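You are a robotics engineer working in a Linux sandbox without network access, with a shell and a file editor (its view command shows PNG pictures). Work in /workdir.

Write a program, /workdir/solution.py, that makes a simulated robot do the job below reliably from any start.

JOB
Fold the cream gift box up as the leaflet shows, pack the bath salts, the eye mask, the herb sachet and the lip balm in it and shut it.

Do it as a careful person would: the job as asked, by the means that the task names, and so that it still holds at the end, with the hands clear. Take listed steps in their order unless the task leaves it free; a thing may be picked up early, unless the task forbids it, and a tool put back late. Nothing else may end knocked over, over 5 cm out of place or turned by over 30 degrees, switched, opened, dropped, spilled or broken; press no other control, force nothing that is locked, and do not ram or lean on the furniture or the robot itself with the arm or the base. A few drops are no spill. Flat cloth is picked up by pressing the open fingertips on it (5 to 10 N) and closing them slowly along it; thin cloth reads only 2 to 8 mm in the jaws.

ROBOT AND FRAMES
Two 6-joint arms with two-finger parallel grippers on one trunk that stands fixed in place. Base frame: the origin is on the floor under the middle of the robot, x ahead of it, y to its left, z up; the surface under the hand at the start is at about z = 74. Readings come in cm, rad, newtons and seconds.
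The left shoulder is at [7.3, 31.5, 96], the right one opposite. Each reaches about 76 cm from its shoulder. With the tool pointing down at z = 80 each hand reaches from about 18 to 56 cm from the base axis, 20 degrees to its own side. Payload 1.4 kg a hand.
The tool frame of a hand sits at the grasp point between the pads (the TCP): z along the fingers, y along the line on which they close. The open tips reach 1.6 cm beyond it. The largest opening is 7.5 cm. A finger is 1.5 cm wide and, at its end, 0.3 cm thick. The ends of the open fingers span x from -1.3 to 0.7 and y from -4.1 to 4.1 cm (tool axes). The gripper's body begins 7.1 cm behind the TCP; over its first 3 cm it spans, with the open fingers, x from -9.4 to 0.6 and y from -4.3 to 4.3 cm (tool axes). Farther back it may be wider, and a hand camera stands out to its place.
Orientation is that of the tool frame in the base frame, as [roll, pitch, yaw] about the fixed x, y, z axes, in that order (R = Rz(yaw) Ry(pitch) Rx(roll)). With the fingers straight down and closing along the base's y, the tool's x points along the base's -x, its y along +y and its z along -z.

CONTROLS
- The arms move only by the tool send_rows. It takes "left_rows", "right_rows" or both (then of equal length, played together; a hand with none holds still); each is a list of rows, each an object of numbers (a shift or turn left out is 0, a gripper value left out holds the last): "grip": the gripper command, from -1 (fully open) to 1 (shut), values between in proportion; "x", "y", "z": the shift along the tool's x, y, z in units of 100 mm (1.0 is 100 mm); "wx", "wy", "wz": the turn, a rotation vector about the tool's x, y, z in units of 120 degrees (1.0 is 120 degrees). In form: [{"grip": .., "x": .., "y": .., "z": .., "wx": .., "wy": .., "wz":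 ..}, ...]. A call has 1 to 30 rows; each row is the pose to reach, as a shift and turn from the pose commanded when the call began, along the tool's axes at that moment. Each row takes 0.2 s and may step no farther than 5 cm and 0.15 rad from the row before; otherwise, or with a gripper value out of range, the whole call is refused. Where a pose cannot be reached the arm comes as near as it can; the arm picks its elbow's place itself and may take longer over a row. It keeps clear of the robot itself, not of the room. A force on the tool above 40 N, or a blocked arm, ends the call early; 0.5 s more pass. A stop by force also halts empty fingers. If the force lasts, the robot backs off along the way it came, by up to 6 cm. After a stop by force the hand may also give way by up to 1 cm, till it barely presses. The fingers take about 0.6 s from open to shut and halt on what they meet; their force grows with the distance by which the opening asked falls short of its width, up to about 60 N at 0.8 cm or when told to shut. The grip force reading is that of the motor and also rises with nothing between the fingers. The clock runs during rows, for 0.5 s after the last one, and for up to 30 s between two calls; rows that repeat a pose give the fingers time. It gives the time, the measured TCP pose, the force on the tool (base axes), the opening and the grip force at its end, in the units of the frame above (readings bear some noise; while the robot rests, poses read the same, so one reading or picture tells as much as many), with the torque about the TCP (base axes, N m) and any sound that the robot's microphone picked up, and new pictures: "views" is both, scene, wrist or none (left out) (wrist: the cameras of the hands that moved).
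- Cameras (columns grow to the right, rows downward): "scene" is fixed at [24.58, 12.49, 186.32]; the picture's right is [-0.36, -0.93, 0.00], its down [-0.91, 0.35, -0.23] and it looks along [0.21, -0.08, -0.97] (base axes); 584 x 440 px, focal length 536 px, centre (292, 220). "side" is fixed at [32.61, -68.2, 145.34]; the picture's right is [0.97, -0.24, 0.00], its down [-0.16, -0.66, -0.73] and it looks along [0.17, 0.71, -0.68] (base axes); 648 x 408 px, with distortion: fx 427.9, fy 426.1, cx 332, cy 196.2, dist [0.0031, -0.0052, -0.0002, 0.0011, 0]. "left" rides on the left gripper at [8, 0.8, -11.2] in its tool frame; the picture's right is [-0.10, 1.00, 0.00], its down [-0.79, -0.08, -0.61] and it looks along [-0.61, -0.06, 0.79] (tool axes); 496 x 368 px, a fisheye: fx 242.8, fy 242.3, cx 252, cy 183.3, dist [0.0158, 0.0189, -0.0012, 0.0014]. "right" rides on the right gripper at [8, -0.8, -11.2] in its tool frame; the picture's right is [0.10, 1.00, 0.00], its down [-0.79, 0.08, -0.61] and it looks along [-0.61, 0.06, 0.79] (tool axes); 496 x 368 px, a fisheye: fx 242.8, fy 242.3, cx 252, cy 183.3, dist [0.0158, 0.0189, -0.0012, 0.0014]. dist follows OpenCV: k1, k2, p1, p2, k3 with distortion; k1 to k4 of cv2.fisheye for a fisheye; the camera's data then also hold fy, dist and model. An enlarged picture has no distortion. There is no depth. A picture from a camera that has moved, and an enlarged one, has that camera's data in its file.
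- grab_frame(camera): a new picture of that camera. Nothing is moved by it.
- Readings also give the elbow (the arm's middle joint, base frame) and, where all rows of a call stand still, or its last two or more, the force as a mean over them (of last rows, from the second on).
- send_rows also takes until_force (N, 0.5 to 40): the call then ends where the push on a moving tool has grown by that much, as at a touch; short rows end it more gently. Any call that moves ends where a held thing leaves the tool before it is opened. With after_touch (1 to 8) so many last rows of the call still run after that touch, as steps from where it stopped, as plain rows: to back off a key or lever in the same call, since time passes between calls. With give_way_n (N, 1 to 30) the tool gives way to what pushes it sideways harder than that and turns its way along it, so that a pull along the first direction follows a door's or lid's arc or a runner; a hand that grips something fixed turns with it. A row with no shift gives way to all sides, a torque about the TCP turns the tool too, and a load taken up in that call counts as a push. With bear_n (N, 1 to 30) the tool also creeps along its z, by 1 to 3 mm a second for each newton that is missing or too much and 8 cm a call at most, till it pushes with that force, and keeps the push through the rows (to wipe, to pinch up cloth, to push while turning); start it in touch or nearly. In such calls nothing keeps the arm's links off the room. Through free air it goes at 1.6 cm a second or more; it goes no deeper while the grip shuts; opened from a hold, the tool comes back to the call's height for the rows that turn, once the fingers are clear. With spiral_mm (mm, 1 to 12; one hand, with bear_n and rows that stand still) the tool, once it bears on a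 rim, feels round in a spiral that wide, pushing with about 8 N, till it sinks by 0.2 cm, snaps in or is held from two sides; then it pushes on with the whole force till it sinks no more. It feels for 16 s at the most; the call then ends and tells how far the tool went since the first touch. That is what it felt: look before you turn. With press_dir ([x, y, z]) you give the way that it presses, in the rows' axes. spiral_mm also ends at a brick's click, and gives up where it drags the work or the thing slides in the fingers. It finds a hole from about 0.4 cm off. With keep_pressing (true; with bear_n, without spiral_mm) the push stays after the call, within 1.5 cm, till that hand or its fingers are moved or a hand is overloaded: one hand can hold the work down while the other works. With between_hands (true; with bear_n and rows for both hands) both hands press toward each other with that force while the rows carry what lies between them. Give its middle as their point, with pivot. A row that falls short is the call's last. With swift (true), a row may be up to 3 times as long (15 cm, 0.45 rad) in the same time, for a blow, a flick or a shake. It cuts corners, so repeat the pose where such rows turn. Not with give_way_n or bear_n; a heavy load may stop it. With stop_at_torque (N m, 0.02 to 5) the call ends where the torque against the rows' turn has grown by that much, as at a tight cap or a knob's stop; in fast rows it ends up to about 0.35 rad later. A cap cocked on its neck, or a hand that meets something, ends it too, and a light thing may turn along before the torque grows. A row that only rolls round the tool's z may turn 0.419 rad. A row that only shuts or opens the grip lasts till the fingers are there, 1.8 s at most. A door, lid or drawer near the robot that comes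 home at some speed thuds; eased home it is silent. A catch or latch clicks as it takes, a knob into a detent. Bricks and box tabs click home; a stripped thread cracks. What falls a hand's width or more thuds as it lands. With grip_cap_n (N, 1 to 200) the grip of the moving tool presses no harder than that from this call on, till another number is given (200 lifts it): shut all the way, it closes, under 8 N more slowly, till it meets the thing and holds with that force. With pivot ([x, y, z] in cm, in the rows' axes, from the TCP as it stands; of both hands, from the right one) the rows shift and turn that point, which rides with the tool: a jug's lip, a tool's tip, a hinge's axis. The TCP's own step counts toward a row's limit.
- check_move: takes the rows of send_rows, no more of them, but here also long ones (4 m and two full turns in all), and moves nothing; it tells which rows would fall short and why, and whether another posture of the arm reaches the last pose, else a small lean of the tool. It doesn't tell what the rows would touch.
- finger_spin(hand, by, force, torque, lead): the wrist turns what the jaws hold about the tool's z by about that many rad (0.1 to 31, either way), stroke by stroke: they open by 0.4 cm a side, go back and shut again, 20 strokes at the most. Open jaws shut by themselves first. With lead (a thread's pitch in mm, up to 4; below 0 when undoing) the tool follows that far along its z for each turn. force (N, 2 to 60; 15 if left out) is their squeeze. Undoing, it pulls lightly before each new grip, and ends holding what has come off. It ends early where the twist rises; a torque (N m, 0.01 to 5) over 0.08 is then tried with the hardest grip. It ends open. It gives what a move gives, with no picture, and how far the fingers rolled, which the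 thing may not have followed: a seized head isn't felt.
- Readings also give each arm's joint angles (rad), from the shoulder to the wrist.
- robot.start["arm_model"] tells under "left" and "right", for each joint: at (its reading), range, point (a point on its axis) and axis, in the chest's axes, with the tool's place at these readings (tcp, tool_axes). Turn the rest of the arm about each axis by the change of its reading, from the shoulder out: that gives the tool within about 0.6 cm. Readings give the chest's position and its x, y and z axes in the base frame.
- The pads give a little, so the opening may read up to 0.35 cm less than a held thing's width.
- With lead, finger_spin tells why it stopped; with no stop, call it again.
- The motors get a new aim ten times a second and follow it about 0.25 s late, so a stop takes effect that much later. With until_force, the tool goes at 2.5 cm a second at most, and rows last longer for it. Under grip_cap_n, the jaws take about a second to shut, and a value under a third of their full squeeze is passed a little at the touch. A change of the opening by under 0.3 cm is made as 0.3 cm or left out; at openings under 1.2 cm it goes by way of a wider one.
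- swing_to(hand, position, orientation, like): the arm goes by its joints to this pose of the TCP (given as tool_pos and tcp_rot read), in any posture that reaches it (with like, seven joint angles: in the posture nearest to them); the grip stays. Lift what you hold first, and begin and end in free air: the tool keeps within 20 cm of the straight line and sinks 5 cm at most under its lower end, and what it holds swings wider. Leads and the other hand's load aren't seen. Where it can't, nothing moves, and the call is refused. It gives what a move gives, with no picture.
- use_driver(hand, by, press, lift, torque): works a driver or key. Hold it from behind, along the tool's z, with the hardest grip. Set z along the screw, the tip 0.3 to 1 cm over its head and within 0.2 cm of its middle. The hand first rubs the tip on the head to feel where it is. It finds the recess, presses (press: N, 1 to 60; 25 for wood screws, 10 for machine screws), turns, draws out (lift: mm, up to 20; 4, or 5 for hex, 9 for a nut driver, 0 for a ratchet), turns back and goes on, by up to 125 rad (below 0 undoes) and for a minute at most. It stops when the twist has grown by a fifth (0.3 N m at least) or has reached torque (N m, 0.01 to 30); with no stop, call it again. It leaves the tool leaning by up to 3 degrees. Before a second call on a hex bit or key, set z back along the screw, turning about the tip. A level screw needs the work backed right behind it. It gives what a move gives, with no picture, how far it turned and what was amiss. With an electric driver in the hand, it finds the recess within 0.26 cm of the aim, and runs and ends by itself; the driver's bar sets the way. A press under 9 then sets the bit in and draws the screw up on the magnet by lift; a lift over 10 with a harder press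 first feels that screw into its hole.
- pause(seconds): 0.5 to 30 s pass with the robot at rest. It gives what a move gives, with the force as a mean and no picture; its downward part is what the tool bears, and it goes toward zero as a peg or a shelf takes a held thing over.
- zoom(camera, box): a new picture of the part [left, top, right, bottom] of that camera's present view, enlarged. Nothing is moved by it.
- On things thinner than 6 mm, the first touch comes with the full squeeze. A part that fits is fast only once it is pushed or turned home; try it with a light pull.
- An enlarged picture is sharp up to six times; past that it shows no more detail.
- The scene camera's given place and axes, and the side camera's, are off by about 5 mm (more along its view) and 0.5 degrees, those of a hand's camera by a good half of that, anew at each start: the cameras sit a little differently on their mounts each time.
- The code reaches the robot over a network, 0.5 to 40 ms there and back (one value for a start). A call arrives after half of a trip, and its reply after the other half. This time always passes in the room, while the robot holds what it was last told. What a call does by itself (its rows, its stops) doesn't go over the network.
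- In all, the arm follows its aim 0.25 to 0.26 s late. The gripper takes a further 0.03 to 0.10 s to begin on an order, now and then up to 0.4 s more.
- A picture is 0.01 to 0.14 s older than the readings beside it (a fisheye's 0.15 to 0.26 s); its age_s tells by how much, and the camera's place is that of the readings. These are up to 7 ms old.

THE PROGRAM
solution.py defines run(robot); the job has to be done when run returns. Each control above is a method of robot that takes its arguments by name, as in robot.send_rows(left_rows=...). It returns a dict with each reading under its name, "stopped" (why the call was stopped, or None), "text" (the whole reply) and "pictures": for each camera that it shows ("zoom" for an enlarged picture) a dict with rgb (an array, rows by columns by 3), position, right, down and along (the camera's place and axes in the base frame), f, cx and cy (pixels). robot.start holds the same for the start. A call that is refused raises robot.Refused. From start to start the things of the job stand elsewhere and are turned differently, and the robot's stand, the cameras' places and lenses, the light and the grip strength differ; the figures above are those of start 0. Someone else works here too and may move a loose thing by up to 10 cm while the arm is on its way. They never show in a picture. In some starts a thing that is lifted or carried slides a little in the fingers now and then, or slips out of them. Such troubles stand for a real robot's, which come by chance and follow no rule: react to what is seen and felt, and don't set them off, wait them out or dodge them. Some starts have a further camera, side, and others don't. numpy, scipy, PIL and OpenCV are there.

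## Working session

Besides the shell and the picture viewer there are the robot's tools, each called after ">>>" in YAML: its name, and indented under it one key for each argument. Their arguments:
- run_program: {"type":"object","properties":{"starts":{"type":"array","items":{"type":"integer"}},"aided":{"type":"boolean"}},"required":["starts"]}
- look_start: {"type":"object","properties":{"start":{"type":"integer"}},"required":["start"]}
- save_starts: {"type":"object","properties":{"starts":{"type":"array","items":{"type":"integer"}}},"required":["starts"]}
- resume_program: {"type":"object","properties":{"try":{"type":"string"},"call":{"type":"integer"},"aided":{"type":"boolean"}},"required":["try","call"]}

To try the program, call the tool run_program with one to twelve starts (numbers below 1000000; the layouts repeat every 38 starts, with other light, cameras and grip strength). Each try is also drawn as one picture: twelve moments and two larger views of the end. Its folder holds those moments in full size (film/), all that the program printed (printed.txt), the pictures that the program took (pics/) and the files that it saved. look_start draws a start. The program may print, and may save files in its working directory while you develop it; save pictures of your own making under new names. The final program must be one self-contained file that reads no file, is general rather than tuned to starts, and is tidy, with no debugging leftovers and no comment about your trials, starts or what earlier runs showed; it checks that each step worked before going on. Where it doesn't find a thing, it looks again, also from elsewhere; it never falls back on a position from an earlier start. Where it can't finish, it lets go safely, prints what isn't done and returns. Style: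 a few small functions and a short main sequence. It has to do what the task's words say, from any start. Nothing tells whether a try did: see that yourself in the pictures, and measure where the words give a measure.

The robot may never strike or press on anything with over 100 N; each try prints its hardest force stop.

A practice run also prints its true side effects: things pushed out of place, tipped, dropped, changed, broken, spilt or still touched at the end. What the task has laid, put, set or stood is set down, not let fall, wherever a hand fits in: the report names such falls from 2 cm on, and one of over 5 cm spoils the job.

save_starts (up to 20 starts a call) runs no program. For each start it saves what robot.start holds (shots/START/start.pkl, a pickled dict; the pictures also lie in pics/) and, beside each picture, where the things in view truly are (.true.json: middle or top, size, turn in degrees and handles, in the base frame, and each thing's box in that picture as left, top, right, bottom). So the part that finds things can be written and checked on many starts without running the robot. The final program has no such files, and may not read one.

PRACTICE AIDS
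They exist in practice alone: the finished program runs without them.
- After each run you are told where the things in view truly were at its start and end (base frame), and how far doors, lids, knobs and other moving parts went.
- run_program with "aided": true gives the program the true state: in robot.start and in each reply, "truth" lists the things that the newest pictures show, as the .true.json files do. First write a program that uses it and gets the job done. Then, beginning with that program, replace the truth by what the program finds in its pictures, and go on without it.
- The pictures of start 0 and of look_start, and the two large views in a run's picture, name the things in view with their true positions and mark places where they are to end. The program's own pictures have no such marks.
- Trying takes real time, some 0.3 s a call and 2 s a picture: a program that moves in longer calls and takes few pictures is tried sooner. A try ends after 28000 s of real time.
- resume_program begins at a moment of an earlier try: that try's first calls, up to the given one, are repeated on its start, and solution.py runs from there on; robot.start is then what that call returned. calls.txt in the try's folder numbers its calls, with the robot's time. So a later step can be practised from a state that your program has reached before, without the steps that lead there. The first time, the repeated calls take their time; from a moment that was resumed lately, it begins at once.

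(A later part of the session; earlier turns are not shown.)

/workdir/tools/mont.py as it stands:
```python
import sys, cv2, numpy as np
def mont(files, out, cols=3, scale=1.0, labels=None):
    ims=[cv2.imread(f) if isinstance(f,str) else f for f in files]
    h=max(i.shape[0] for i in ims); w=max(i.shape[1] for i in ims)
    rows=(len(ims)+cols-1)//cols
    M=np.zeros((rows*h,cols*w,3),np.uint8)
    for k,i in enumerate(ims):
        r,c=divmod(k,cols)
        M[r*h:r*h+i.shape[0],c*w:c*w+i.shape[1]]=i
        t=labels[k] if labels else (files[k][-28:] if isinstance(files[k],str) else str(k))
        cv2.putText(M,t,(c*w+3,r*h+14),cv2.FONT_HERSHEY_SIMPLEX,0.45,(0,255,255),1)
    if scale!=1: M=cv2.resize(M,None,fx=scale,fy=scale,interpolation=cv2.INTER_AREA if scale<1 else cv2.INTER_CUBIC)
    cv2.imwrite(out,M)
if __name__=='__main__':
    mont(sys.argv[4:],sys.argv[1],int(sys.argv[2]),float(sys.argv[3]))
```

View /workdir/v/a.png

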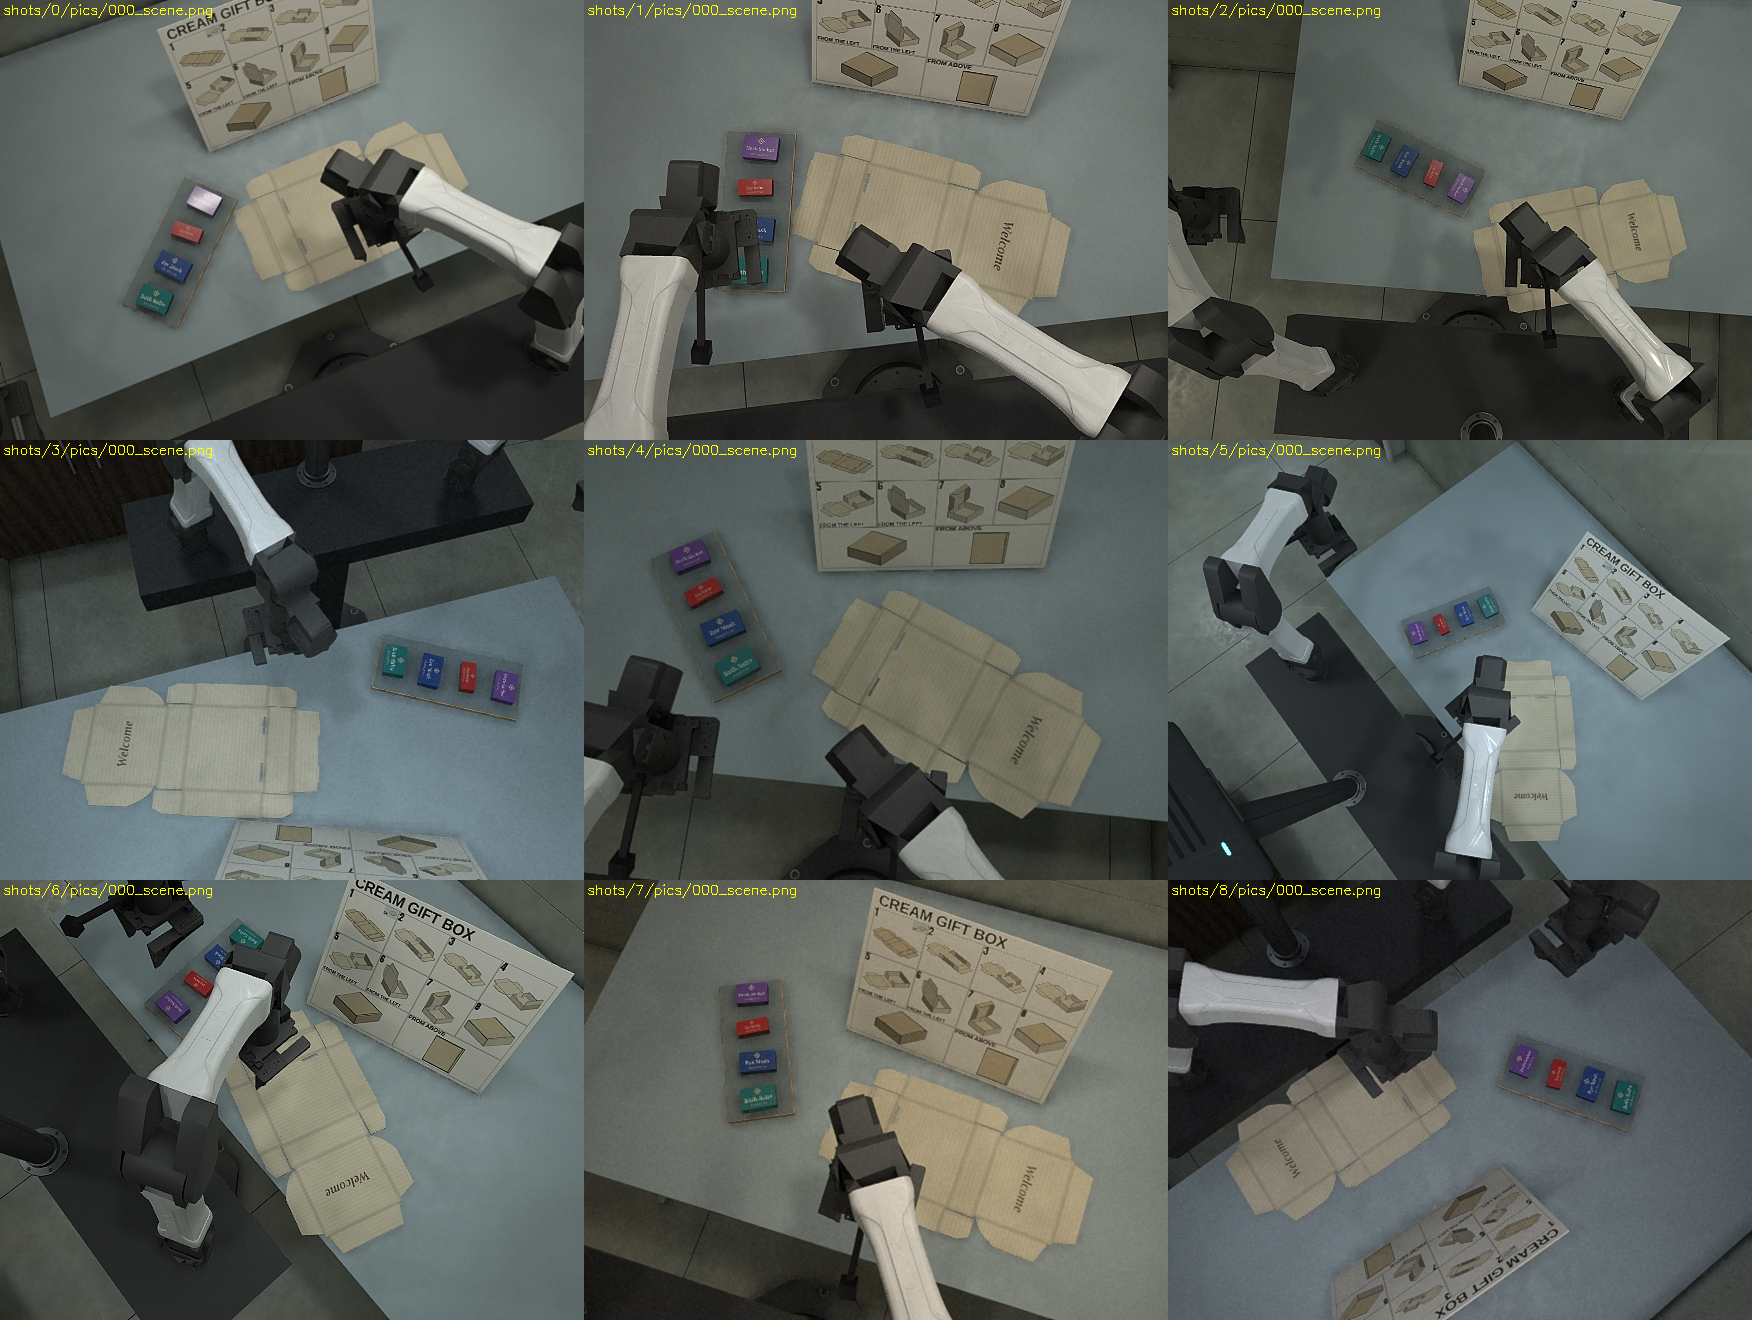

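```bash
cd /workdir; python3 tools/mont.py v/a.png 5 0.66 shots/{9..37}/pics/000_scene.png
cat > solution.py <<'EOF'
import numpy as np
def run(robot):
    print(robot.start['truth'])
    print([m for m in dir(robot) if not m.startswith('_')])
    robot.zoom(camera='scene', box=[250,0,540,230])
    robot.zoom(camera='scene', box=[265,30,400,130])
    robot.zoom(camera='scene', box=[380,60,530,170])
    robot.zoom(camera='scene', box=[260,90,400,190])
    robot.zoom(camera='scene', box=[360,120,500,220])
    robot.zoom(camera='side', box=[0,0,648,408])
EOF
```

```text
(no output)
```

View /workdir/v/a.png

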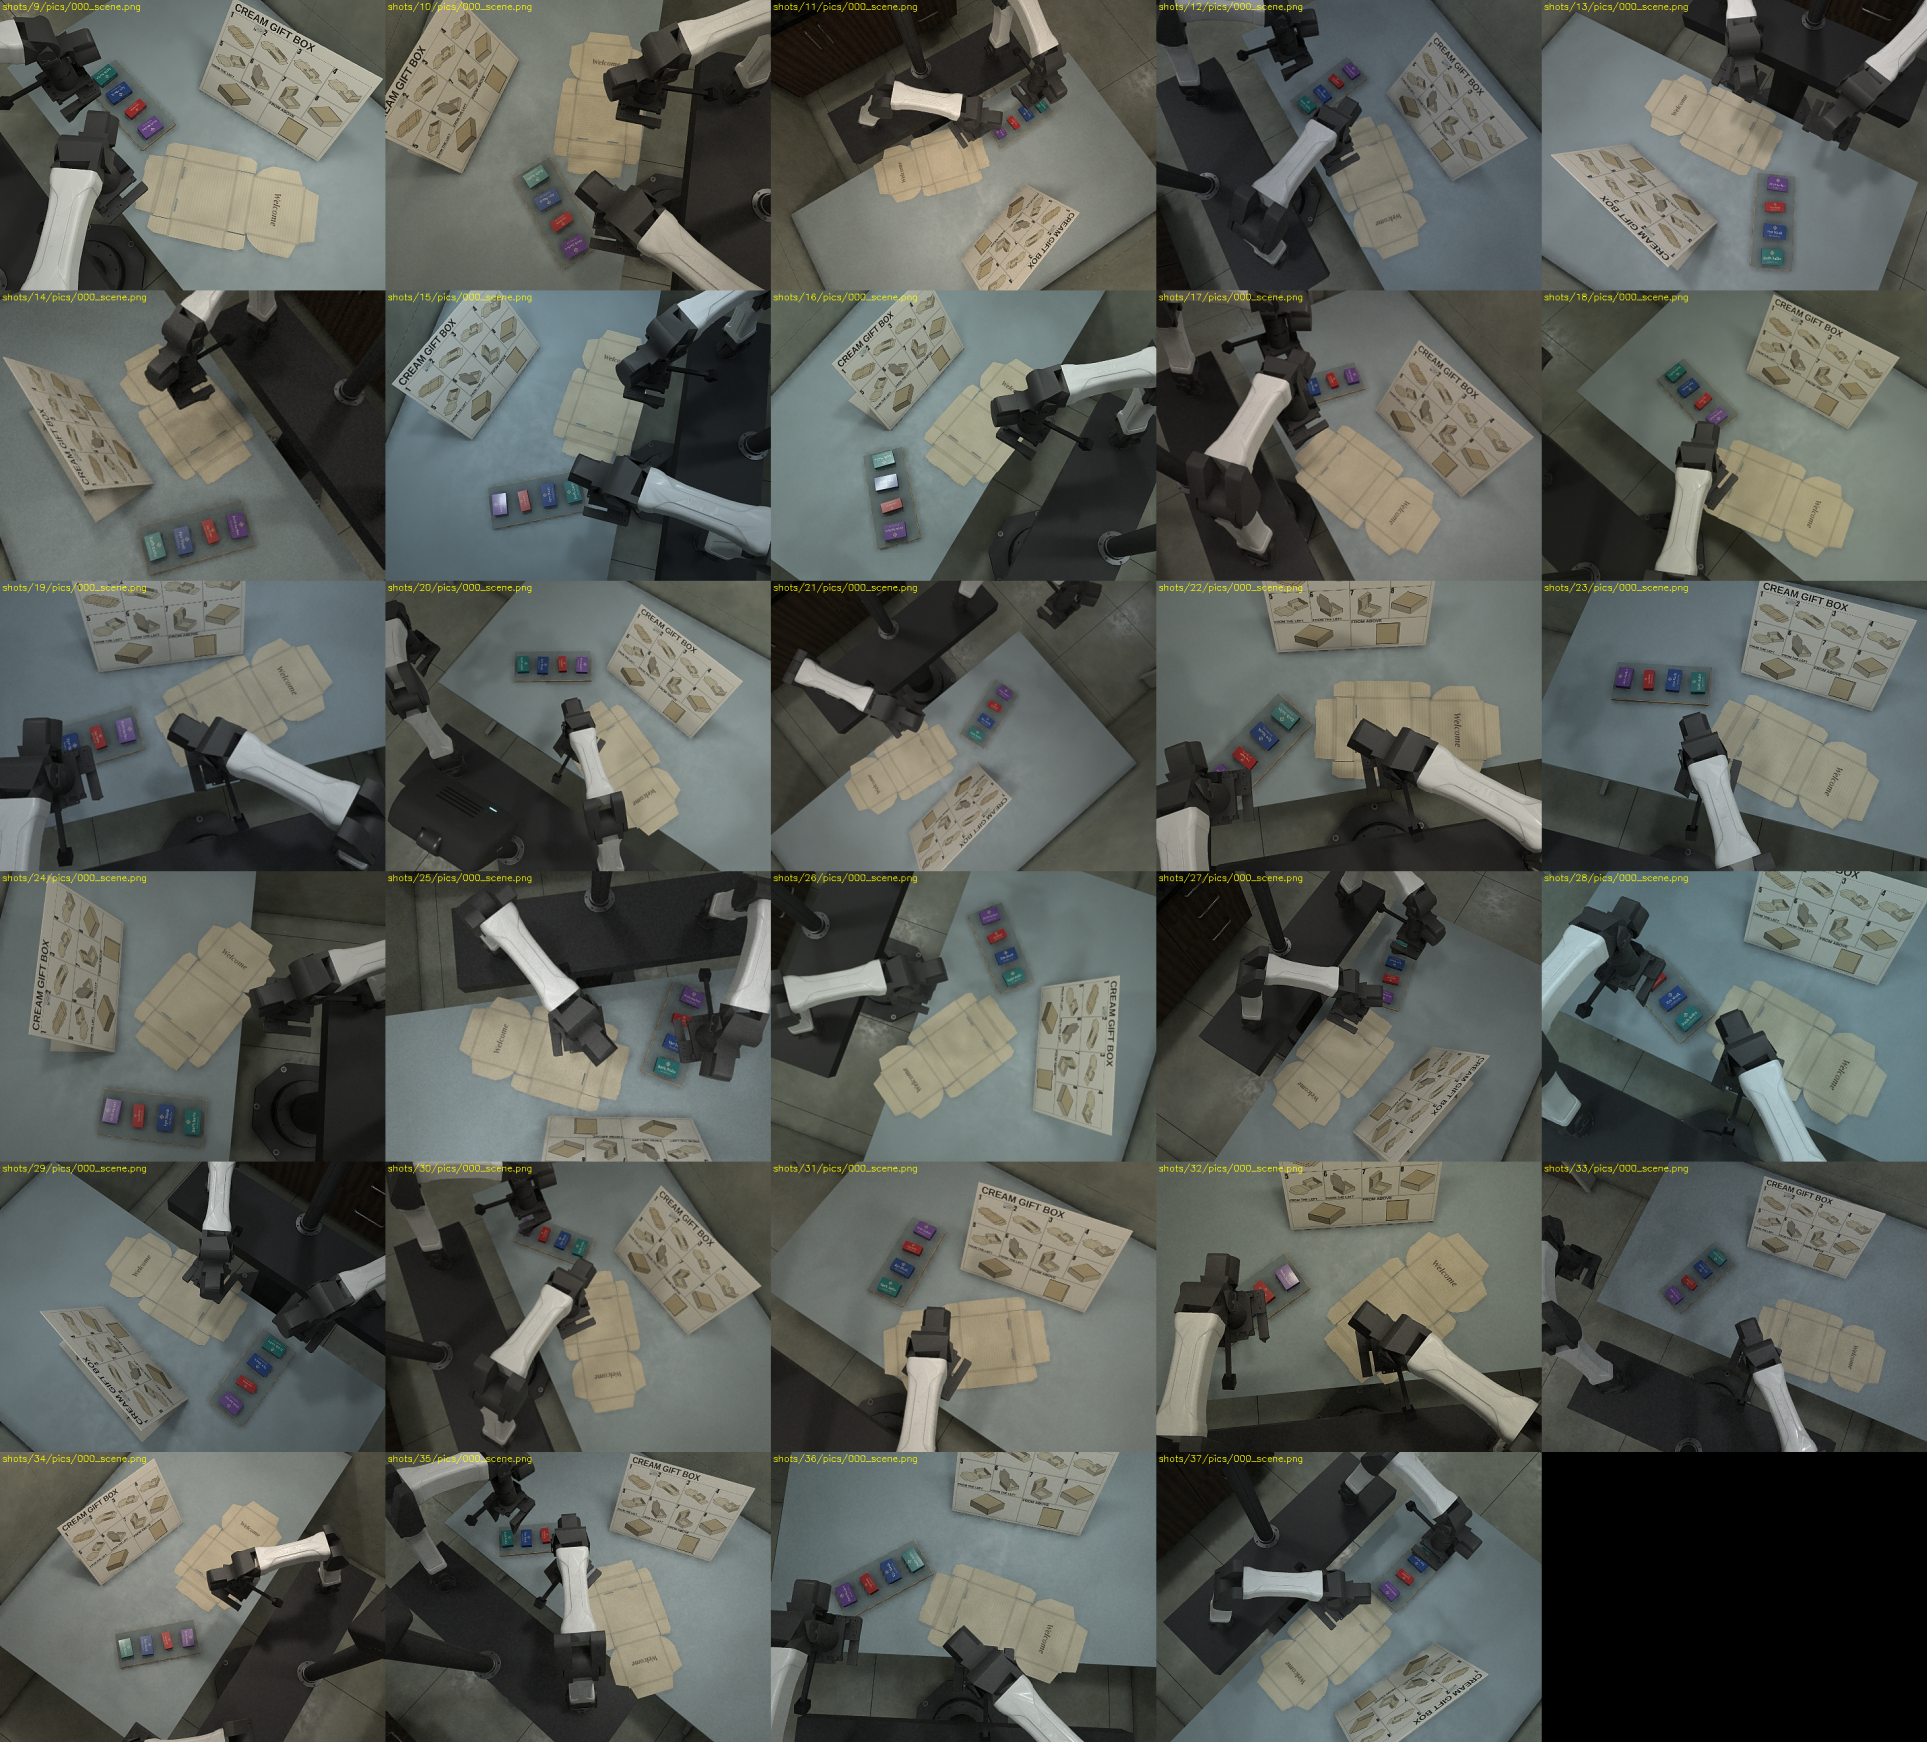

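>>> run_program:
  starts: [7]
  aided: true

```text
start 7: the program ran to its end; ended at 0 s after 6 calls; force stops 0; side effects: none; picture: runs/003_start7/film.png
truly, at the start (base frame, cm): cream gift box middle [51.0, -16.0, 74.1], turned 176.0 degrees; bath salts middle [51.1, 16.9, 76.2], turned -62.0 degrees; cream gift box inside top [51.0, -16.2, 74.3], turned 176.0 degrees; eye mask middle [58.2, 19.8, 76.1], turned -67.0 degrees; herb sachet middle [71.9, 26.2, 76.1], turned -68.0 degrees; lip balm middle [64.9, 23.4, 76.2], turned -61.0 degrees; cream gift box right side middle [40.0, -15.2, 74.1], turned to 0.0 degrees (shut 90.0, open 0.0); cream gift box right front ear middle [40.7, -4.7, 74.1], turned to -0.0 degrees (shut 90.0, open 0.0); cream gift box right back ear middle [39.2, -25.5, 74.1], turned to 0.0 degrees (shut 90.0, open 0.0); cream gift box front wall middle [51.8, -5.6, 74.1], turned to -0.0 degrees (shut 90.0, open 0.0); cream gift box wall top middle [52.0, -2.9, 74.1], turned to -0.0 degrees (shut 90.0, open 0.0); cream gift box inner wall middle [52.2, -0.1, 74.1], turned to 0.0 degrees (shut 90.0, open 0.0); cream gift box back wall middle [50.3, -26.3, 74.1], turned to -0.0 degrees (shut 90.0, open 0.0); cream gift box right lid wing middle [39.5, -35.8, 74.1], turned to 0.0 degrees (shut 90.0, open 0.0); cream gift box lid middle [49.6, -36.2, 74.1], turned to 0.0 degrees (shut 90.0, open 0.0); cream gift box left side middle [62.1, -16.8, 74.1], turned to 0.0 degrees (shut 90.0, open 0.0)
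truly, at the end (base frame, cm): cream gift box middle [51.0, -16.0, 74.1], turned 176.0 degrees; bath salts middle [51.1, 16.9, 76.2], turned -62.0 degrees; cream gift box inside top [51.0, -16.2, 74.3], turned 176.0 degrees; eye mask middle [58.2, 19.8, 76.1], turned -67.0 degrees; herb sachet middle [71.9, 26.2, 76.1], turned -68.0 degrees; lip balm middle [64.9, 23.4, 76.2], turned -61.0 degrees; cream gift box right side middle [40.0, -15.2, 74.1], turned to 0.0 degrees (shut 90.0, open 0.0); cream gift box right front ear middle [40.7, -4.7, 74.1], turned to -0.0 degrees (shut 90.0, open 0.0); cream gift box right back ear middle [39.2, -25.5, 74.1], turned to 0.0 degrees (shut 90.0, open 0.0); cream gift box front wall middle [51.8, -5.6, 74.1], turned to -0.0 degrees (shut 90.0, open 0.0); cream gift box wall top middle [52.0, -2.9, 74.1], turned to -0.0 degrees (shut 90.0, open 0.0); cream gift box inner wall middle [52.2, -0.1, 74.1], turned to 0.0 degrees (shut 90.0, open 0.0); cream gift box back wall middle [50.3, -26.3, 74.1], turned to -0.0 degrees (shut 90.0, open 0.0); cream gift box right lid wing middle [39.5, -35.8, 74.1], turned to 0.0 degrees (shut 90.0, open 0.0); cream gift box lid middle [49.6, -36.2, 74.1], turned to 0.0 degrees (shut 90.0, open 0.0); cream gift box left side middle [62.1, -16.8, 74.1], turned to 0.0 degrees (shut 90.0, open 0.0)
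truly, parts that move: cream gift box right side turns from 90 (shut) to 0 (open) degrees: 0 at the start, 0 to 0 on the way, 0 at the end; cream gift box right front ear turns from 90 (shut) to 0 (open) degrees: -0 at the start, -0 to -0 on the way, -0 at the end; cream gift box right back ear turns from 90 (shut) to 0 (open) degrees: 0 at the start, 0 to 0 on the way, 0 at the end; cream gift box front wall turns from 90 (shut) to 0 (open) degrees: -0 at the start, -0 to -0 on the way, -0 at the end; cream gift box wall top turns from 90 (shut) to 0 (open) degrees: -0 at the start, -0 to -0 on the way, -0 at the end; cream gift box inner wall turns from 90 (shut) to 0 (open) degrees: 0 at the start, 0 to 0 on the way, 0 at the end; cream gift box back wall turns from 90 (shut) to 0 (open) degrees: -0 at the start, -0 to -0 on the way, -0 at the end; cream gift box right lid wing turns from 90 (shut) to 0 (open) degrees: 0 at the start, 0 to 0 on the way, 0 at the end
oot_top_z': [75.2, 77.2]}, {'name': 'cream gift box inside', 'top': [51.0, -16.2, 74.3], 'size': [14.6, 12.1], 'yaw': 176.0}, {'name': 'eye mask', 'centre': [58.2, 19.8, 76.1], 'size': [7.0, 4.2, 1.8], 'yaw': -67.0, 'tilt': 0, 'foot_top_z': [75.2, 77.0]}, {'name': 'herb sachet', 'centre': [71.9, 26.2, 76.1], 'size': [6.4, 4.4, 1.8], 'yaw': -68.0, 'tilt': 0, 'foot_top_z': [75.2, 77.0]}, {'name': 'lip balm', 'centre': [64.9, 23.4, 76.2], 'size': [6.2, 3.0, 2.0], 'yaw': -61.0, 'tilt': 0, 'foot_top_z': [75.2, 77.2]}, {'name': 'cream gift box right side', 'centre': [40.0, -15.2, 74.1], 'moves': 'turns', 'axis': [0.07, 1.0, 0.0], 'pivot': [42.4, -15.4, 74.1], 'now': 0.0, 'shut_open': [90.0, 0.0]}, {'name': 'cream gift box right front ear', 'centre': [40.7, -4.7, 74.1], 'handles': [[41.3, -2.5, 74.1]], 'moves':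 'turns', 'axis': [1.0, -0.07, 0.0], 'pivot': [40.5, -7.6, 74.1], 'now': -0.0, 'shut_open': [90.0, 0.0]}, {'name': 'cream gift box right back ear', 'centre': [39.2, -25.5, 74.1], 'handles': [[39.5, -27.6, 74.1]], 'moves': 'turns', 'axis': [-1.0, 0.07, 0.0], 'pivot': [39.4, -22.7, 74.1], 'now': 0.0, 'shut_open': [90.0, 0.0]}, {'name': 'cream gift box front wall', 'centre': [51.8, -5.6, 74.1], 'moves': 'turns', 'axis': [1.0, -0.07, 0.0], 'pivot': [51.6, -8.1, 74.1], 'now': -0.0, 'shut_open': [90.0, 0.0]}, {'name': 'cream gift box wall top', 'centre': [52.0, -2.9, 74.1], 'moves': 'turns', 'axis': [1.0, -0.07, 0.0], 'pivot': [52.0, -3.2, 74.1], 'now': -0.0, 'shut_open': [90.0, 0.0]}, {'name': 'cream gift box inner wall', 'centre': [52.2, -0.1, 74.1], 'handles': [[52.3, 1.5, 74.1]], 'moves': 'turns', 'axis': [1.0, -0.07, 0.0], 'pivot': [52.0, -2.5, 74.1], 'now': 0.0, 'shut_open': [90.0, 0.0]}, {'name': 'cream gift box back wall', 'centre': [50.3, -26.3, 74.1], 'moves': 'turns', 'axis': [-1.0, 0.07, 0.0], 'pivot': [50.5, -23.9, 74.1], 'now': -0.0, 'shut_open': [90.0, 0.0]}, {'name': 'cream gift box right lid wing', 'centre': [39.5, -35.8, 74.1], 'handles': [[38.0, -36.8, 74.1]], 'moves': 'turns', 'axis': [0.07, 1.0, 0.0], 'pivot': [41.4, -35.6, 74.1], 'now': 0.0, 'shut_open': [90.0, 0.0]}, {'name': 'cream gift box lid', 'centre': [49.6, -36.2, 74.1], 'moves': 'turns', 'axis': [-1.0, 0.07, 0.0], 'pivot': [50.1, -28.8, 74.1], 'now': 0.0, 'shut_open': [90.0, 0.0]}, {'name': 'cream gift box left side', 'centre': [62.1, -16.8, 74.1], 'moves': 'turns', 'axis': [-0.07, -1.0, 0.0], 'pivot': [59.7, -16.6, 74.1], 'now': 0.0, 'shut_open': [90.0, 0.0]}]
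['Refused', 'start']
```

```bash
cd /workdir; ls -R runs/003_start7; cat runs/003_start7/calls.txt; cat runs/003_start7/pics/*zoom*.json; python3 tools/mont.py v/a.png 2 1 $(ls runs/003_start7/pics/*zoom*.png | head -6)
```

```text
runs/003_start7:
calls.txt
film
film.png
pics
printed.txt
solution.py

runs/003_start7/film:
00_0s.png
01_0s.png
02_0s.png
03_0s.png
04_0s.png
05_0s.png
06_0s.png
07_0s.png
08_0s.png
09_0s.png
10_0s.png
11_0s.png

runs/003_start7/pics:
000_left.json
000_left.png
000_right.json
000_right.png
000_scene.json
000_scene.png
000_side.json
000_side.png
001_zoom.json
001_zoom.png
002_zoom.json
002_zoom.png
003_zoom.json
003_zoom.png
004_zoom.json
004_zoom.png
005_zoom.json
005_zoom.png
006_zoom.json
006_zoom.png
1 0.1 s zoom
2 0.1 s zoom
3 0.1 s zoom
4 0.1 s zoom
5 0.1 s zoom
6 0.1 s zoom
{"position": [20.88, -15.23, 185.26], "right": [0.3036, -0.9528, 0.0], "down": [-0.8973, -0.286, -0.3362], "along": [0.3204, 0.1021, -0.9418], "f": 1156.3, "cx": 95.0, "cy": 420.9, "age_s": 0.099}{"position": [20.88, -15.23, 185.26], "right": [0.3036, -0.9528, 0.0], "down": [-0.8973, -0.286, -0.3362], "along": [0.3204, 0.1021, -0.9418], "f": 2614.8, "cx": 116.8, "cy": 825.6, "age_s": 0.119}{"position": [20.88, -15.23, 185.26], "right": [0.3036, -0.9528, 0.0], "down": [-0.8973, -0.286, -0.3362], "along": [0.3204, 0.1021, -0.9418], "f": 2353.3, "cx": -342.6, "cy": 628.8, "age_s": 0.105}{"position": [20.88, -15.23, 185.26], "right": [0.3036, -0.9528, 0.0], "down": [-0.8973, -0.286, -0.3362], "along": [0.3204, 0.1021, -0.9418], "f": 2521.4, "cx": 133.5, "cy": 553.7, "age_s": 0.125}{"position": [20.88, -15.23, 185.26], "right": [0.3036, -0.9528, 0.0], "down": [-0.8973, -0.286, -0.3362], "along": [0.3204, 0.1021, -0.9418], "f": 2521.4, "cx": -283.7, "cy": 428.6, "age_s":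 0.112}{"position": [21.93, -69.63, 153.87], "right": [0.8981, -0.4399, 0.0], "down": [-0.3212, -0.6557, -0.6833], "along": [0.3006, 0.6137, -0.7301], "f": 406.9, "cx": 333.0, "cy": 197.2, "age_s": 0.122}
```

View /workdir/v/a.png

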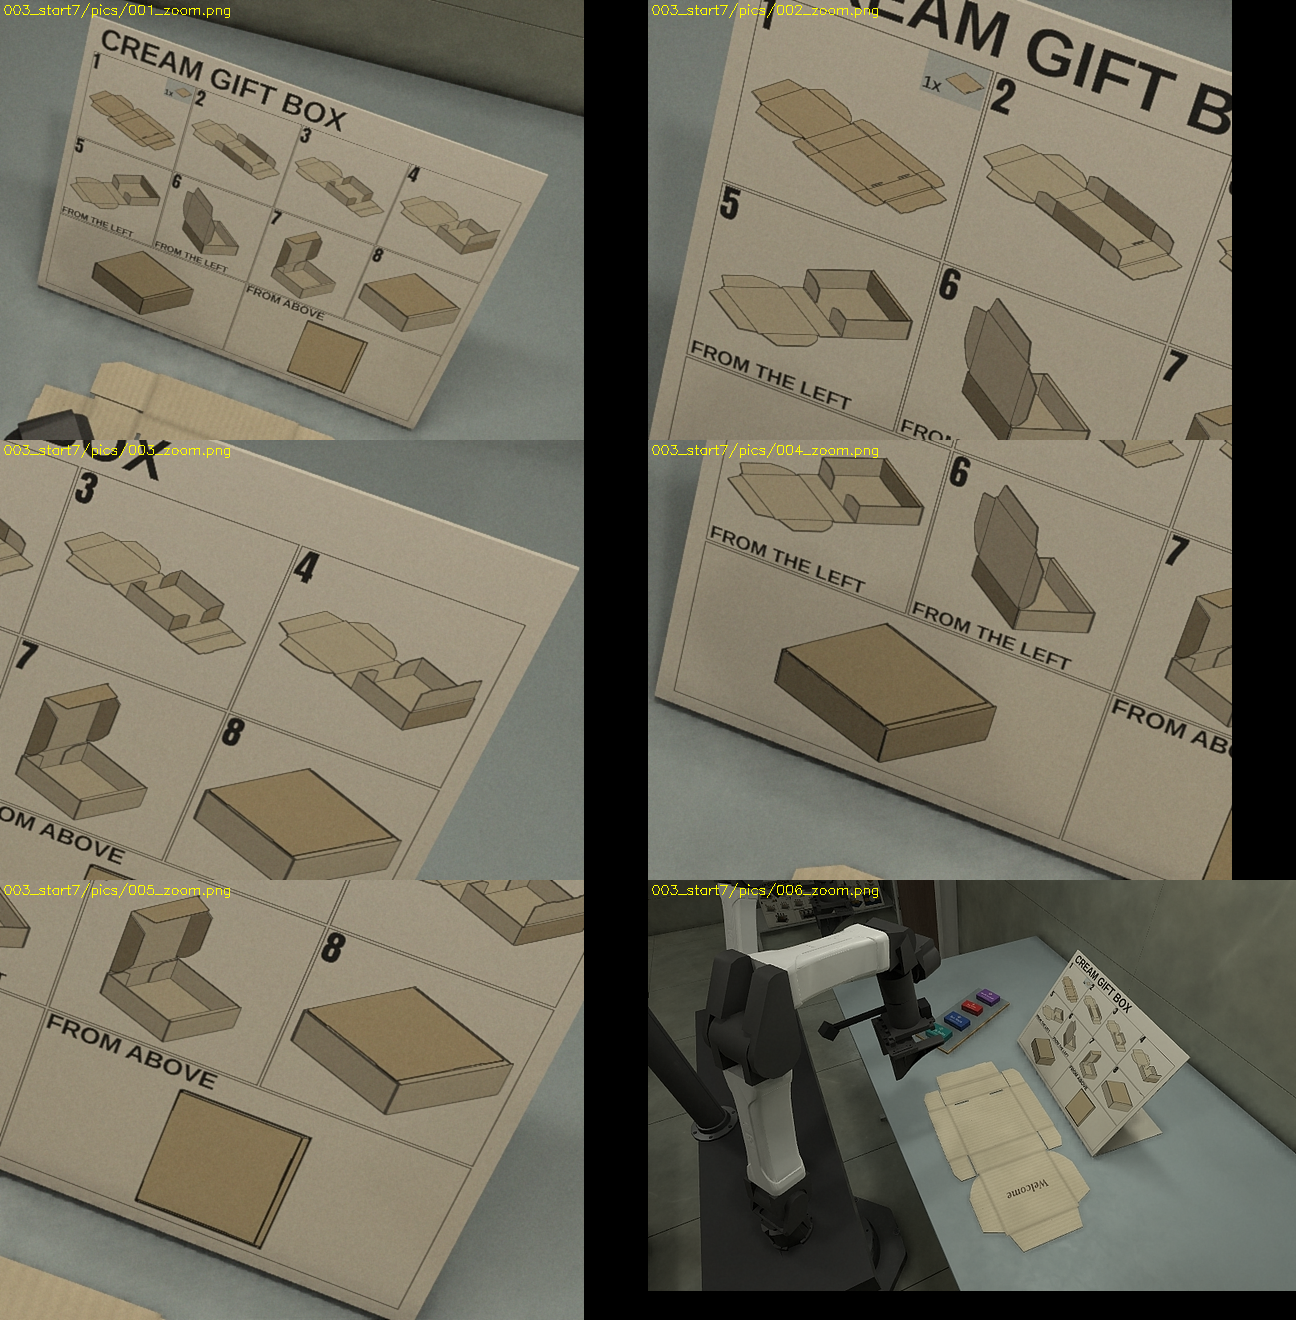

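```bash
cd /workdir; python3 -c "
import numpy,scipy,cv2,PIL;print(numpy.__version__,scipy.__version__,cv2.__version__)
for m in ['matplotlib','numba']:
    try: __import__(m); print(m,'yes')
    except Exception as e: print(m,'no')
"; which gcc g++ cc; python3 - <<'EOF'
import pickle,numpy as np
for s in range(38):
    d=pickle.load(open(f'/workdir/shots/{s}/start.pkl','rb'))
    p=d['pictures']
    print(s,d['left_tool_pos'],d['right_tool_pos'],d['chest position'],'scene',p['scene']['position'],p['scene']['f'],p['scene']['rgb'].shape,'side',p['side']['position'] if 'side' in p else None, p['left']['rgb'].shape,p['left']['f'],p['left'].get('model'))
EOF
```

```text
2.3.5 1.16.1 4.12.0
matplotlib no
numba no
0 [25.89, 58.48, 95.19] [32.75, -7.42, 95.22] [-0.01, 0.01, 95.99] scene [ 24.58  12.49 186.32] 536.4 (440, 584, 3) side [ 32.61 -68.2  145.34] (368, 496, 3) 242.8 fisheye
1 [35.86, 25.72, 95.26] [27.37, -0.33, 95.19] [0.01, -0.0, 96.01] scene [ 28.98   4.61 180.08] 572.9 (440, 584, 3) side [ 78.94 -59.17 149.84] (368, 496, 3) 242.8 fisheye
2 [30.57, 54.8, 95.58] [26.9, -6.71, 98.9] [-0.0, -0.02, 96.0] scene [ 27.98   7.86 190.05] 478.2 (440, 584, 3) side [ 31.15  70.17 164.69] (368, 496, 3) 242.8 fisheye
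3 [26.98, 45.57, 98.95] [34.73, -18.64, 95.33] [-0.0, -0.01, 96.01] scene [ 82.76 -29.78 186.87] 579.7 (440, 584, 3) side [ 39.39  71.71 155.27] (368, 496, 3) 242.8 fisheye
4 [29.81, 25.64, 95.25] [27.12, -3.58, 95.18] [0.01, -0.01, 96.01] scene [ 29.67  -0.69 179.67] 604.4 (440, 584, 3) side [ 39.34 -68.69 148.83] (368, 496, 3) 242.8 fisheye
5 [24.59, 48.18, 97.9] [26.52, -7.94, 102.13] [-0.02, -0.01, 96.0] scene [ 23.36 -10.08 187.29] 387.6 (440, 584, 3) side [ 20.18 -74.33 150.82] (368, 496, 3) 242.8 fisheye
6 [30.81, 12.77, 98.55] [30.52, -13.52, 95.37] [-0.0, -0.01, 96.02] scene [ 17.35 -40.61 172.65] 494.6 (440, 584, 3) side [ 82.13 -69.48 147.52] (368, 496, 3) 242.8 fisheye
7 [30.33, 54.58, 95.5] [31.44, -11.4, 98.13] [0.01, 0.0, 96.0] scene [ 20.88 -15.23 185.26] 604.4 (440, 584, 3) side [ 21.93 -69.63 153.87] (368, 496, 3) 242.8 fisheye
8 [31.9, 38.29, 99.01] [27.15, 1.36, 95.26] [0.01, 0.0, 96.0] scene [ 58.95  -4.19 181.81] 506.8 (440, 584, 3) side [  9.99 -68.74 147.58] (368, 496, 3) 242.8 fisheye
9 [33.33, 21.22, 95.27] [26.81, -5.93, 100.4] [0.01, -0.01, 96.01] scene [ 30.31 -30.12 179.46] 566.0 (440, 584, 3) side [ 56.74  57.27 162.22] (368, 496, 3) 242.8 fisheye
10 [30.68, 12.74, 98.2] [29.88, -14.73, 98.35] [-0.02, 0.01, 96.0] scene [ 42.16  17.83 172.62] 493.3 (440, 584, 3) side [ 21.63 -72.73 150.02] (368, 496, 3) 242.8 fisheye
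11 [27.4, 28.23, 95.25] [27.36, 1.82, 95.32] [-0.01, 0.02, 95.98] scene [ 49.1  -11.33 185.77] 379.1 (440, 584, 3) side [-17.19  56.37 193.8 ] (368, 496, 3) 242.8 fisheye
12 [34.5, 19.31, 95.25] [30.69, -13.28, 95.26] [-0.0, 0.0, 96.0] scene [ 29.4  -33.93 174.28] 418.0 (440, 584, 3) side [ 88.37  15.78 158.33] (368, 496, 3) 242.8 fisheye
13 [33.72, 20.19, 95.35] [32.46, -7.45, 95.42] [-0.01, -0.0, 95.99] scene [ 75.77  12.04 173.75] 445.1 (440, 584, 3) side [  0.76 -55.01 148.32] (368, 496, 3) 242.8 fisheye
14 [26.7, 45.87, 99.45] [34.61, -18.89, 95.2] [0.02, 0.0, 95.99] scene [ 62.37  23.63 181.42] 575.2 (440, 584, 3) side [  0.5  -62.18 156.52] (368, 496, 3) 242.8 fisheye
15 [30.5, 25.16, 97.79] [27.03, -4.27, 98.65] [0.01, 0.0, 96.0] scene [ 39.77  33.55 172.48] 463.8 (440, 584, 3) side [  6.43 -55.93 145.15] (368, 496, 3) 242.8 fisheye
16 [29.36, 56.06, 95.3] [25.98, -8.7, 101.61] [-0.01, -0.01, 96.0] scene [ 25.36  28.62 185.58] 547.7 (440, 584, 3) side [ 21.76 -52.91 169.04] (368, 496, 3) 242.8 fisheye
17 [30.4, 13.76, 99.92] [25.89, -8.96, 100.25] [-0.0, 0.01, 96.02] scene [ 22.79 -45.95 173.44] 466.5 (440, 584, 3) side [ 80.45  29.19 157.57] (368, 496, 3) 242.8 fisheye
18 [25.33, 47.76, 102.13] [31.24, -11.49, 99.32] [-0.0, 0.01, 96.0] scene [ 27.23 -28.45 187.68] 522.7 (440, 584, 3) side [ 44.31 -83.43 154.53] (368, 496, 3) 242.8 fisheye
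19 [30.04, 24.98, 101.73] [27.09, -4.27, 95.23] [0.0, -0.0, 96.02] scene [ 21.09   3.37 183.  ] 604.4 (440, 584, 3) side [ 30.48  74.76 144.27] (368, 496, 3) 242.8 fisheye
20 [24.64, 59.36, 95.3] [27.21, -1.04, 95.26] [0.01, -0.02, 96.01] scene [  3.88 -18.36 216.01] 604.4 (440, 584, 3) side [  9.2  -57.62 154.56] (368, 496, 3) 242.8 fisheye
21 [33.59, 51.11, 95.25] [28.49, -17.33, 99.56] [-0.02, 0.0, 95.99] scene [ 53.89  -8.21 194.88] 406.1 (440, 584, 3) side [-50.   112.46 190.92] (368, 496, 3) 242.8 fisheye
22 [26.22, 34.48, 95.21] [27.33, -0.52, 95.17] [0.0, -0.01, 95.99] scene [ 26.49   9.43 178.39] 588.1 (440, 584, 3) side [ 65.39 -57.07 150.48] (368, 496, 3) 242.8 fisheye
23 [27.15, 45.52, 97.79] [31.22, -11.45, 95.35] [-0.01, 0.0, 96.0] scene [ 17.47 -21.49 186.23] 604.4 (440, 584, 3) side [ 12.22 -74.79 154.84] (368, 496, 3) 242.8 fisheye
24 [34.93, 49.57, 95.24] [27.85, -18.45, 102.54] [-0.01, -0.01, 96.0] scene [ 50.24   6.99 191.68] 604.2 (440, 584, 3) side [  9.39  45.9  167.57] (368, 496, 3) 242.8 fisheye
25 [36.13, 16.28, 95.28] [31.1, -12.08, 95.27] [-0.01, -0.03, 96.01] scene [ 45.72 -11.84 179.91] 529.8 (440, 584, 3) side [-33.82 -77.69 224.64] (368, 496, 3) 242.8 fisheye
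26 [25.99, 46.4, 101.77] [31.39, -10.37, 95.29] [0.02, -0.0, 95.99] scene [ 52.17 -18.68 190.36] 513.1 (440, 584, 3) side [ 33.32 -74.09 159.02] (368, 496, 3) 242.8 fisheye
27 [34.59, 19.03, 95.24] [30.47, -13.35, 95.2] [-0.0, -0.0, 96.0] scene [ 58.49 -50.78 207.5 ] 570.6 (440, 584, 3) side [-62.27 -75.18 207.97] (368, 496, 3) 242.8 fisheye
28 [36.97, 31.34, 95.3] [27.16, -1.35, 95.3] [0.01, 0.01, 96.01] scene [ 21.64  -3.34 176.67] 561.3 (440, 584, 3) side [ 24.77 -66.76 140.55] (368, 496, 3) 242.8 fisheye
29 [29.24, 15.96, 100.74] [31.32, -11.14, 95.26] [-0.0, 0.0, 95.98] scene [ 72.66  10.67 203.21] 604.4 (440, 584, 3) side [-14.58 -69.71 134.45] (368, 496, 3) 242.8 fisheye
30 [35.4, 26.61, 95.32] [32.58, -8.06, 95.32] [-0.02, -0.0, 95.99] scene [ 31.52 -27.86 175.91] 430.6 (440, 584, 3) side [ 86.09  48.68 154.87] (368, 496, 3) 242.8 fisheye
31 [25.4, 47.35, 98.09] [30.95, -12.41, 95.43] [-0.01, -0.01, 95.99] scene [ 29.88 -24.1  180.02] 528.8 (440, 584, 3) side [ 30.6  -73.51 141.7 ] (368, 496, 3) 242.8 fisheye
32 [35.26, 25.58, 97.69] [26.62, -5.31, 95.35] [0.01, 0.01, 95.98] scene [ 24.26   4.27 184.53] 602.7 (440, 584, 3) side [ 53.42 -66.92 156.99] (368, 496, 3) 242.8 fisheye
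33 [31.09, 54.57, 95.53] [26.06, -7.73, 99.55] [-0.01, 0.01, 96.01] scene [ 25.07  -3.76 191.88] 460.3 (440, 584, 3) side [ 34.42 -72.54 163.9 ] (368, 496, 3) 242.8 fisheye
34 [23.94, 48.93, 100.04] [26.71, -5.85, 99.7] [0.01, -0.01, 96.01] scene [ 20.23  34.66 220.88] 604.4 (440, 584, 3) side [ 29.63  66.91 165.2 ] (368, 496, 3) 242.8 fisheye
35 [32.03, 23.27, 97.54] [26.52, -6.43, 100.07] [-0.03, -0.01, 95.99] scene [  8.25 -26.14 180.63] 439.6 (440, 584, 3) side [ 48.06 -74.79 162.92] (368, 496, 3) 242.8 fisheye
36 [31.21, 29.7, 99.77] [26.99, -3.22, 97.45] [0.0, 0.0, 96.0] scene [ 33.05   1.99 178.09] 511.4 (440, 584, 3) side [ 20.23 -66.23 138.22] (368, 496, 3) 242.8 fisheye
37 [37.37, 29.5, 95.17] [26.91, -3.03, 95.29] [-0.0, -0.01, 96.0] scene [ 52.92 -21.56 211.64] 604.4 (440, 584, 3) side [ -9.03 -61.44 135.84] (368, 496, 3) 242.8 fisheyewhich: no gcc in (/usr/local/sbin:/usr/local/bin:/usr/sbin:/usr/bin:/sbin:/bin)
which: no g++ in (/usr/local/sbin:/usr/local/bin:/usr/sbin:/usr/bin:/sbin:/bin)
which: no cc in (/usr/local/sbin:/usr/local/bin:/usr/sbin:/usr/bin:/sbin:/bin)
```

```bash
cd /workdir; python3 - <<'EOF'
import pickle,numpy as np
from scipy.spatial.transform import Rotation as Rot
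np.set_printoptions(precision=3,suppress=True,linewidth=150)
for s in (0,5):
  d=pickle.load(open(f'/workdir/shots/{s}/start.pkl','rb'))
  for h in ('left','right'):
    m=d['arm_model'][h]
    q=-np.array(m['at']); P=np.array(m['point']); A=np.array(m['axis'])
    R=np.eye(3); t=np.zeros(3)
    print(h)
    for i in range(7):
        print(i, R@P[i]+t, R@A[i])
        if i==2: continue
        Ri=Rot.from_rotvec(A[i]/np.linalg.norm(A[i])*q[i]).as_matrix()
        t=t+R@(P[i]-Ri@P[i]); R=R@Ri
    print('tcp',R@m['tcp']+t); print((R@np.array(m['tool_axes']).T).T)
EOF
```

```text
left
0 [ 6.   30.   -4.09] [ 0.  0. -1.]
1 [ 7.999 29.992  0.   ] [0. 1. 0.]
2 [ 7.999 29.992  0.   ] [0. 0. 0.]
3 [ 7.996 29.995 26.403] [ 0.  1. -0.]
4 [ 2.002 29.997 50.903] [0. 1. 0.]
5 [-1.958 30.    58.305] [-1.  0.  0.]
6 [ 1.996 26.471 58.311] [0. 1. 0.]
tcp [ 6.387 13.371 58.305]
[[ 1. -0. -0.]
 [-0. -0.  1.]
 [-0. -1. -0.]]
right
0 [  6.   -30.    -4.09] [0. 0. 1.]
1 [  8.004 -29.998   0.   ] [-0.  1.  0.]
2 [  8.004 -29.998   0.   ] [0. 0. 0.]
3 [  7.996 -30.001  26.402] [-0.  1.  0.]
4 [  1.997 -29.995  50.901] [-0.  1.  0.]
5 [ -1.958 -30.003  58.308] [1. 0. 0.]
6 [  1.99  -26.48   58.307] [-0.  1. -0.]
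tcp [  6.397 -13.373  58.311]
[[ 1. -0. -0.]
 [-0.  0. -1.]
 [-0.  1. -0.]]
left
0 [ 6.   30.   -4.09] [ 0.  0. -1.]
1 [ 8.002 29.998  0.   ] [0. 1. 0.]
2 [ 8.002 29.998  0.   ] [0. 0. 0.]
3 [ 8.003 29.999 26.403] [ 0.  1. -0.]
4 [ 2.    29.998 50.905] [ 0.  1. -0.]
5 [-1.945 29.999 58.305] [-1.  0. -0.]
6 [ 2.005 26.469 58.311] [ 0.  1. -0.]
tcp [ 6.4   13.363 58.311]
[[ 1. -0.  0.]
 [-0. -0.  1.]
 [-0. -1.  0.]]
right
0 [  6.   -30.    -4.09] [0. 0. 1.]
1 [  7.997 -29.998   0.   ] [0. 1. 0.]
2 [  7.997 -29.998   0.   ] [0. 0. 0.]
3 [  7.995 -29.998  26.4  ] [ 0.  1. -0.]
4 [  1.997 -30.     50.906] [ 0.  1. -0.]
5 [ -1.954 -29.994  58.304] [ 1. -0.  0.]
6 [  1.999 -26.469  58.31 ] [ 0.  1. -0.]
tcp [  6.397 -13.362  58.31 ]
[[ 1. -0. -0.]
 [ 0. -0. -1.]
 [ 0.  1. -0.]]
```

```bash
cd /workdir; mkdir -p src; cat > src/kin.py <<'EOF'
import numpy as np
import cv2
from scipy.spatial.transform import Rotation

SIDE = {"left": 1.0, "right": -1.0}
JOINT_LOW = np.array([-2.583, -1.536, 0.035, -1.536, 0.035, -2.059])
JOINT_HIGH = np.array([3.019, 2.059, 3.054, 1.536, 3.107, 2.059])
UP = np.array([0.0, 0.0, 1.0])


def unit(v):
    v = np.asarray(v, float)
    return v / np.linalg.norm(v)


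def turn(axis, degrees):
    return Rotation.from_rotvec(unit(axis) * np.radians(degrees)).as_matrix()


def rotvec(R):
    return Rotation.from_matrix(R).as_rotvec()


def frame(z, x):
    """Tool axes with the fingers along z and the hand camera towards x."""
    z = unit(z)
    x = unit(np.asarray(x, float) - z * np.dot(x, z))
    return np.column_stack([x, np.cross(z, x), z])


def joints_for(hand, p, R):
    """Joint angles for a tool pose and the chain shoulder, elbow, forearm end, wrist; None out of reach."""
    m = np.array([1.0, -SIDE[hand], 1.0])
    x, z = R[:, 0] * m, R[:, 2] * m
    wrist = p * m - 16.63 * z - 4.4 * x
    base = np.array([6.0, -30.0, 96.0])
    d = wrist - base
    q1 = np.arctan2(d[1], d[0])
    out = np.array([np.cos(q1), np.sin(q1), 0.0])
    n = np.array([-out[1], out[0], 0.0])
    q5 = np.arccos(np.clip(z @ n, -1, 1))
    pitch = np.arctan2(z @ out, z[2])
    u = np.sin(pitch) * out + np.cos(pitch) * UP
    fore = wrist - 7.4 * u
    shoulder = base + 2.0 * out
    r, h = (fore - shoulder) @ out, (fore - shoulder)[2]
    a, b = 26.4, np.hypot(24.5, 6.0)
    c = (r * r + h * h - a * a - b * b) / (2 * a * b)
    if abs(c) > 1:
        return None
    bend = np.arccos(c)
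    q2 = np.arctan2(r, h) - np.arctan2(b * np.sin(bend), a + b * np.cos(bend))
    q3 = bend + np.arctan2(6.0, 24.5)
    q4 = (pitch - q2 - q3 + np.pi) % (2 * np.pi) - np.pi
    x0 = np.cross(n, u)
    q6 = -np.arctan2(np.cross(x0, x) @ z, x0 @ x)
    elbow = shoulder + a * (np.sin(q2) * out + np.cos(q2) * UP)
    return np.array([q1, q2, q3, q4, q5, q6]), np.array([shoulder, elbow, fore, wrist]) * m


def joint_margin(hand, p, R):
    """How far (rad) the pose lies inside the joints' ranges; negative where it can't be reached."""
    found = joints_for(hand, p, R)
    if found is None:
        return -1.0
    q = found[0]
    return float(min((q - JOINT_LOW).min(), (JOINT_HIGH - q).min(), q[2] - 0.35))
EOF
python3 - <<'EOF'
import sys; sys.path.insert(0,'/workdir/src')
from kin import *
import pickle
np.set_printoptions(precision=3,suppress=True,linewidth=150)
for s in (0,5,9):
  d=pickle.load(open(f'/workdir/shots/{s}/start.pkl','rb'))
  for h in ('left','right'):
    R=Rotation.from_euler('xyz',d[h+'_tcp_rot']).as_matrix()
    q,ch=joints_for(h,np.array(d[h+'_tool_pos']),R)
    print(q,d[h+'_joint angles'],ch[1],d[h+'_elbow'])
EOF
```

```text
[-0.861  0.391  1.468  1.275  1.581  0.855] [-0.86, 0.391, 0.0, 1.466, 1.276, 1.581, -0.855] [ 13.86   39.143 120.409] [13.88, 39.11, 120.39]
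[ 0.629  0.43   1.409  1.292  1.574 -0.625] [0.628, 0.431, 0.0, 1.408, 1.293, 1.574, 0.627] [ 16.514 -22.349 119.998] [16.5, -22.3, 119.99]
[-0.663  0.075  1.753  1.309  1.583  0.659] [-0.661, 0.075, 0.0, 1.752, 1.309, 1.583, -0.658] [  9.129  32.443 122.326] [9.11, 32.4, 122.31]
[ 0.728  0.224  1.407  1.486  1.577 -0.726] [0.728, 0.223, 0.0, 1.407, 1.485, 1.576, 0.726] [ 11.875 -24.763 121.739] [11.89, -24.77, 121.7]
[ 0.27   0.222  1.686  1.233  1.571 -0.272] [0.271, 0.222, 0.0, 1.686, 1.232, 1.571, 0.271] [ 13.535  27.915 121.751] [13.49, 27.9, 121.8]
[ 0.767  0.298  1.384  1.455  1.58  -0.761] [0.766, 0.298, 0.0, 1.386, 1.454, 1.58, 0.761] [ 13.027 -23.227 121.234] [13.0, -23.2, 121.2]
```

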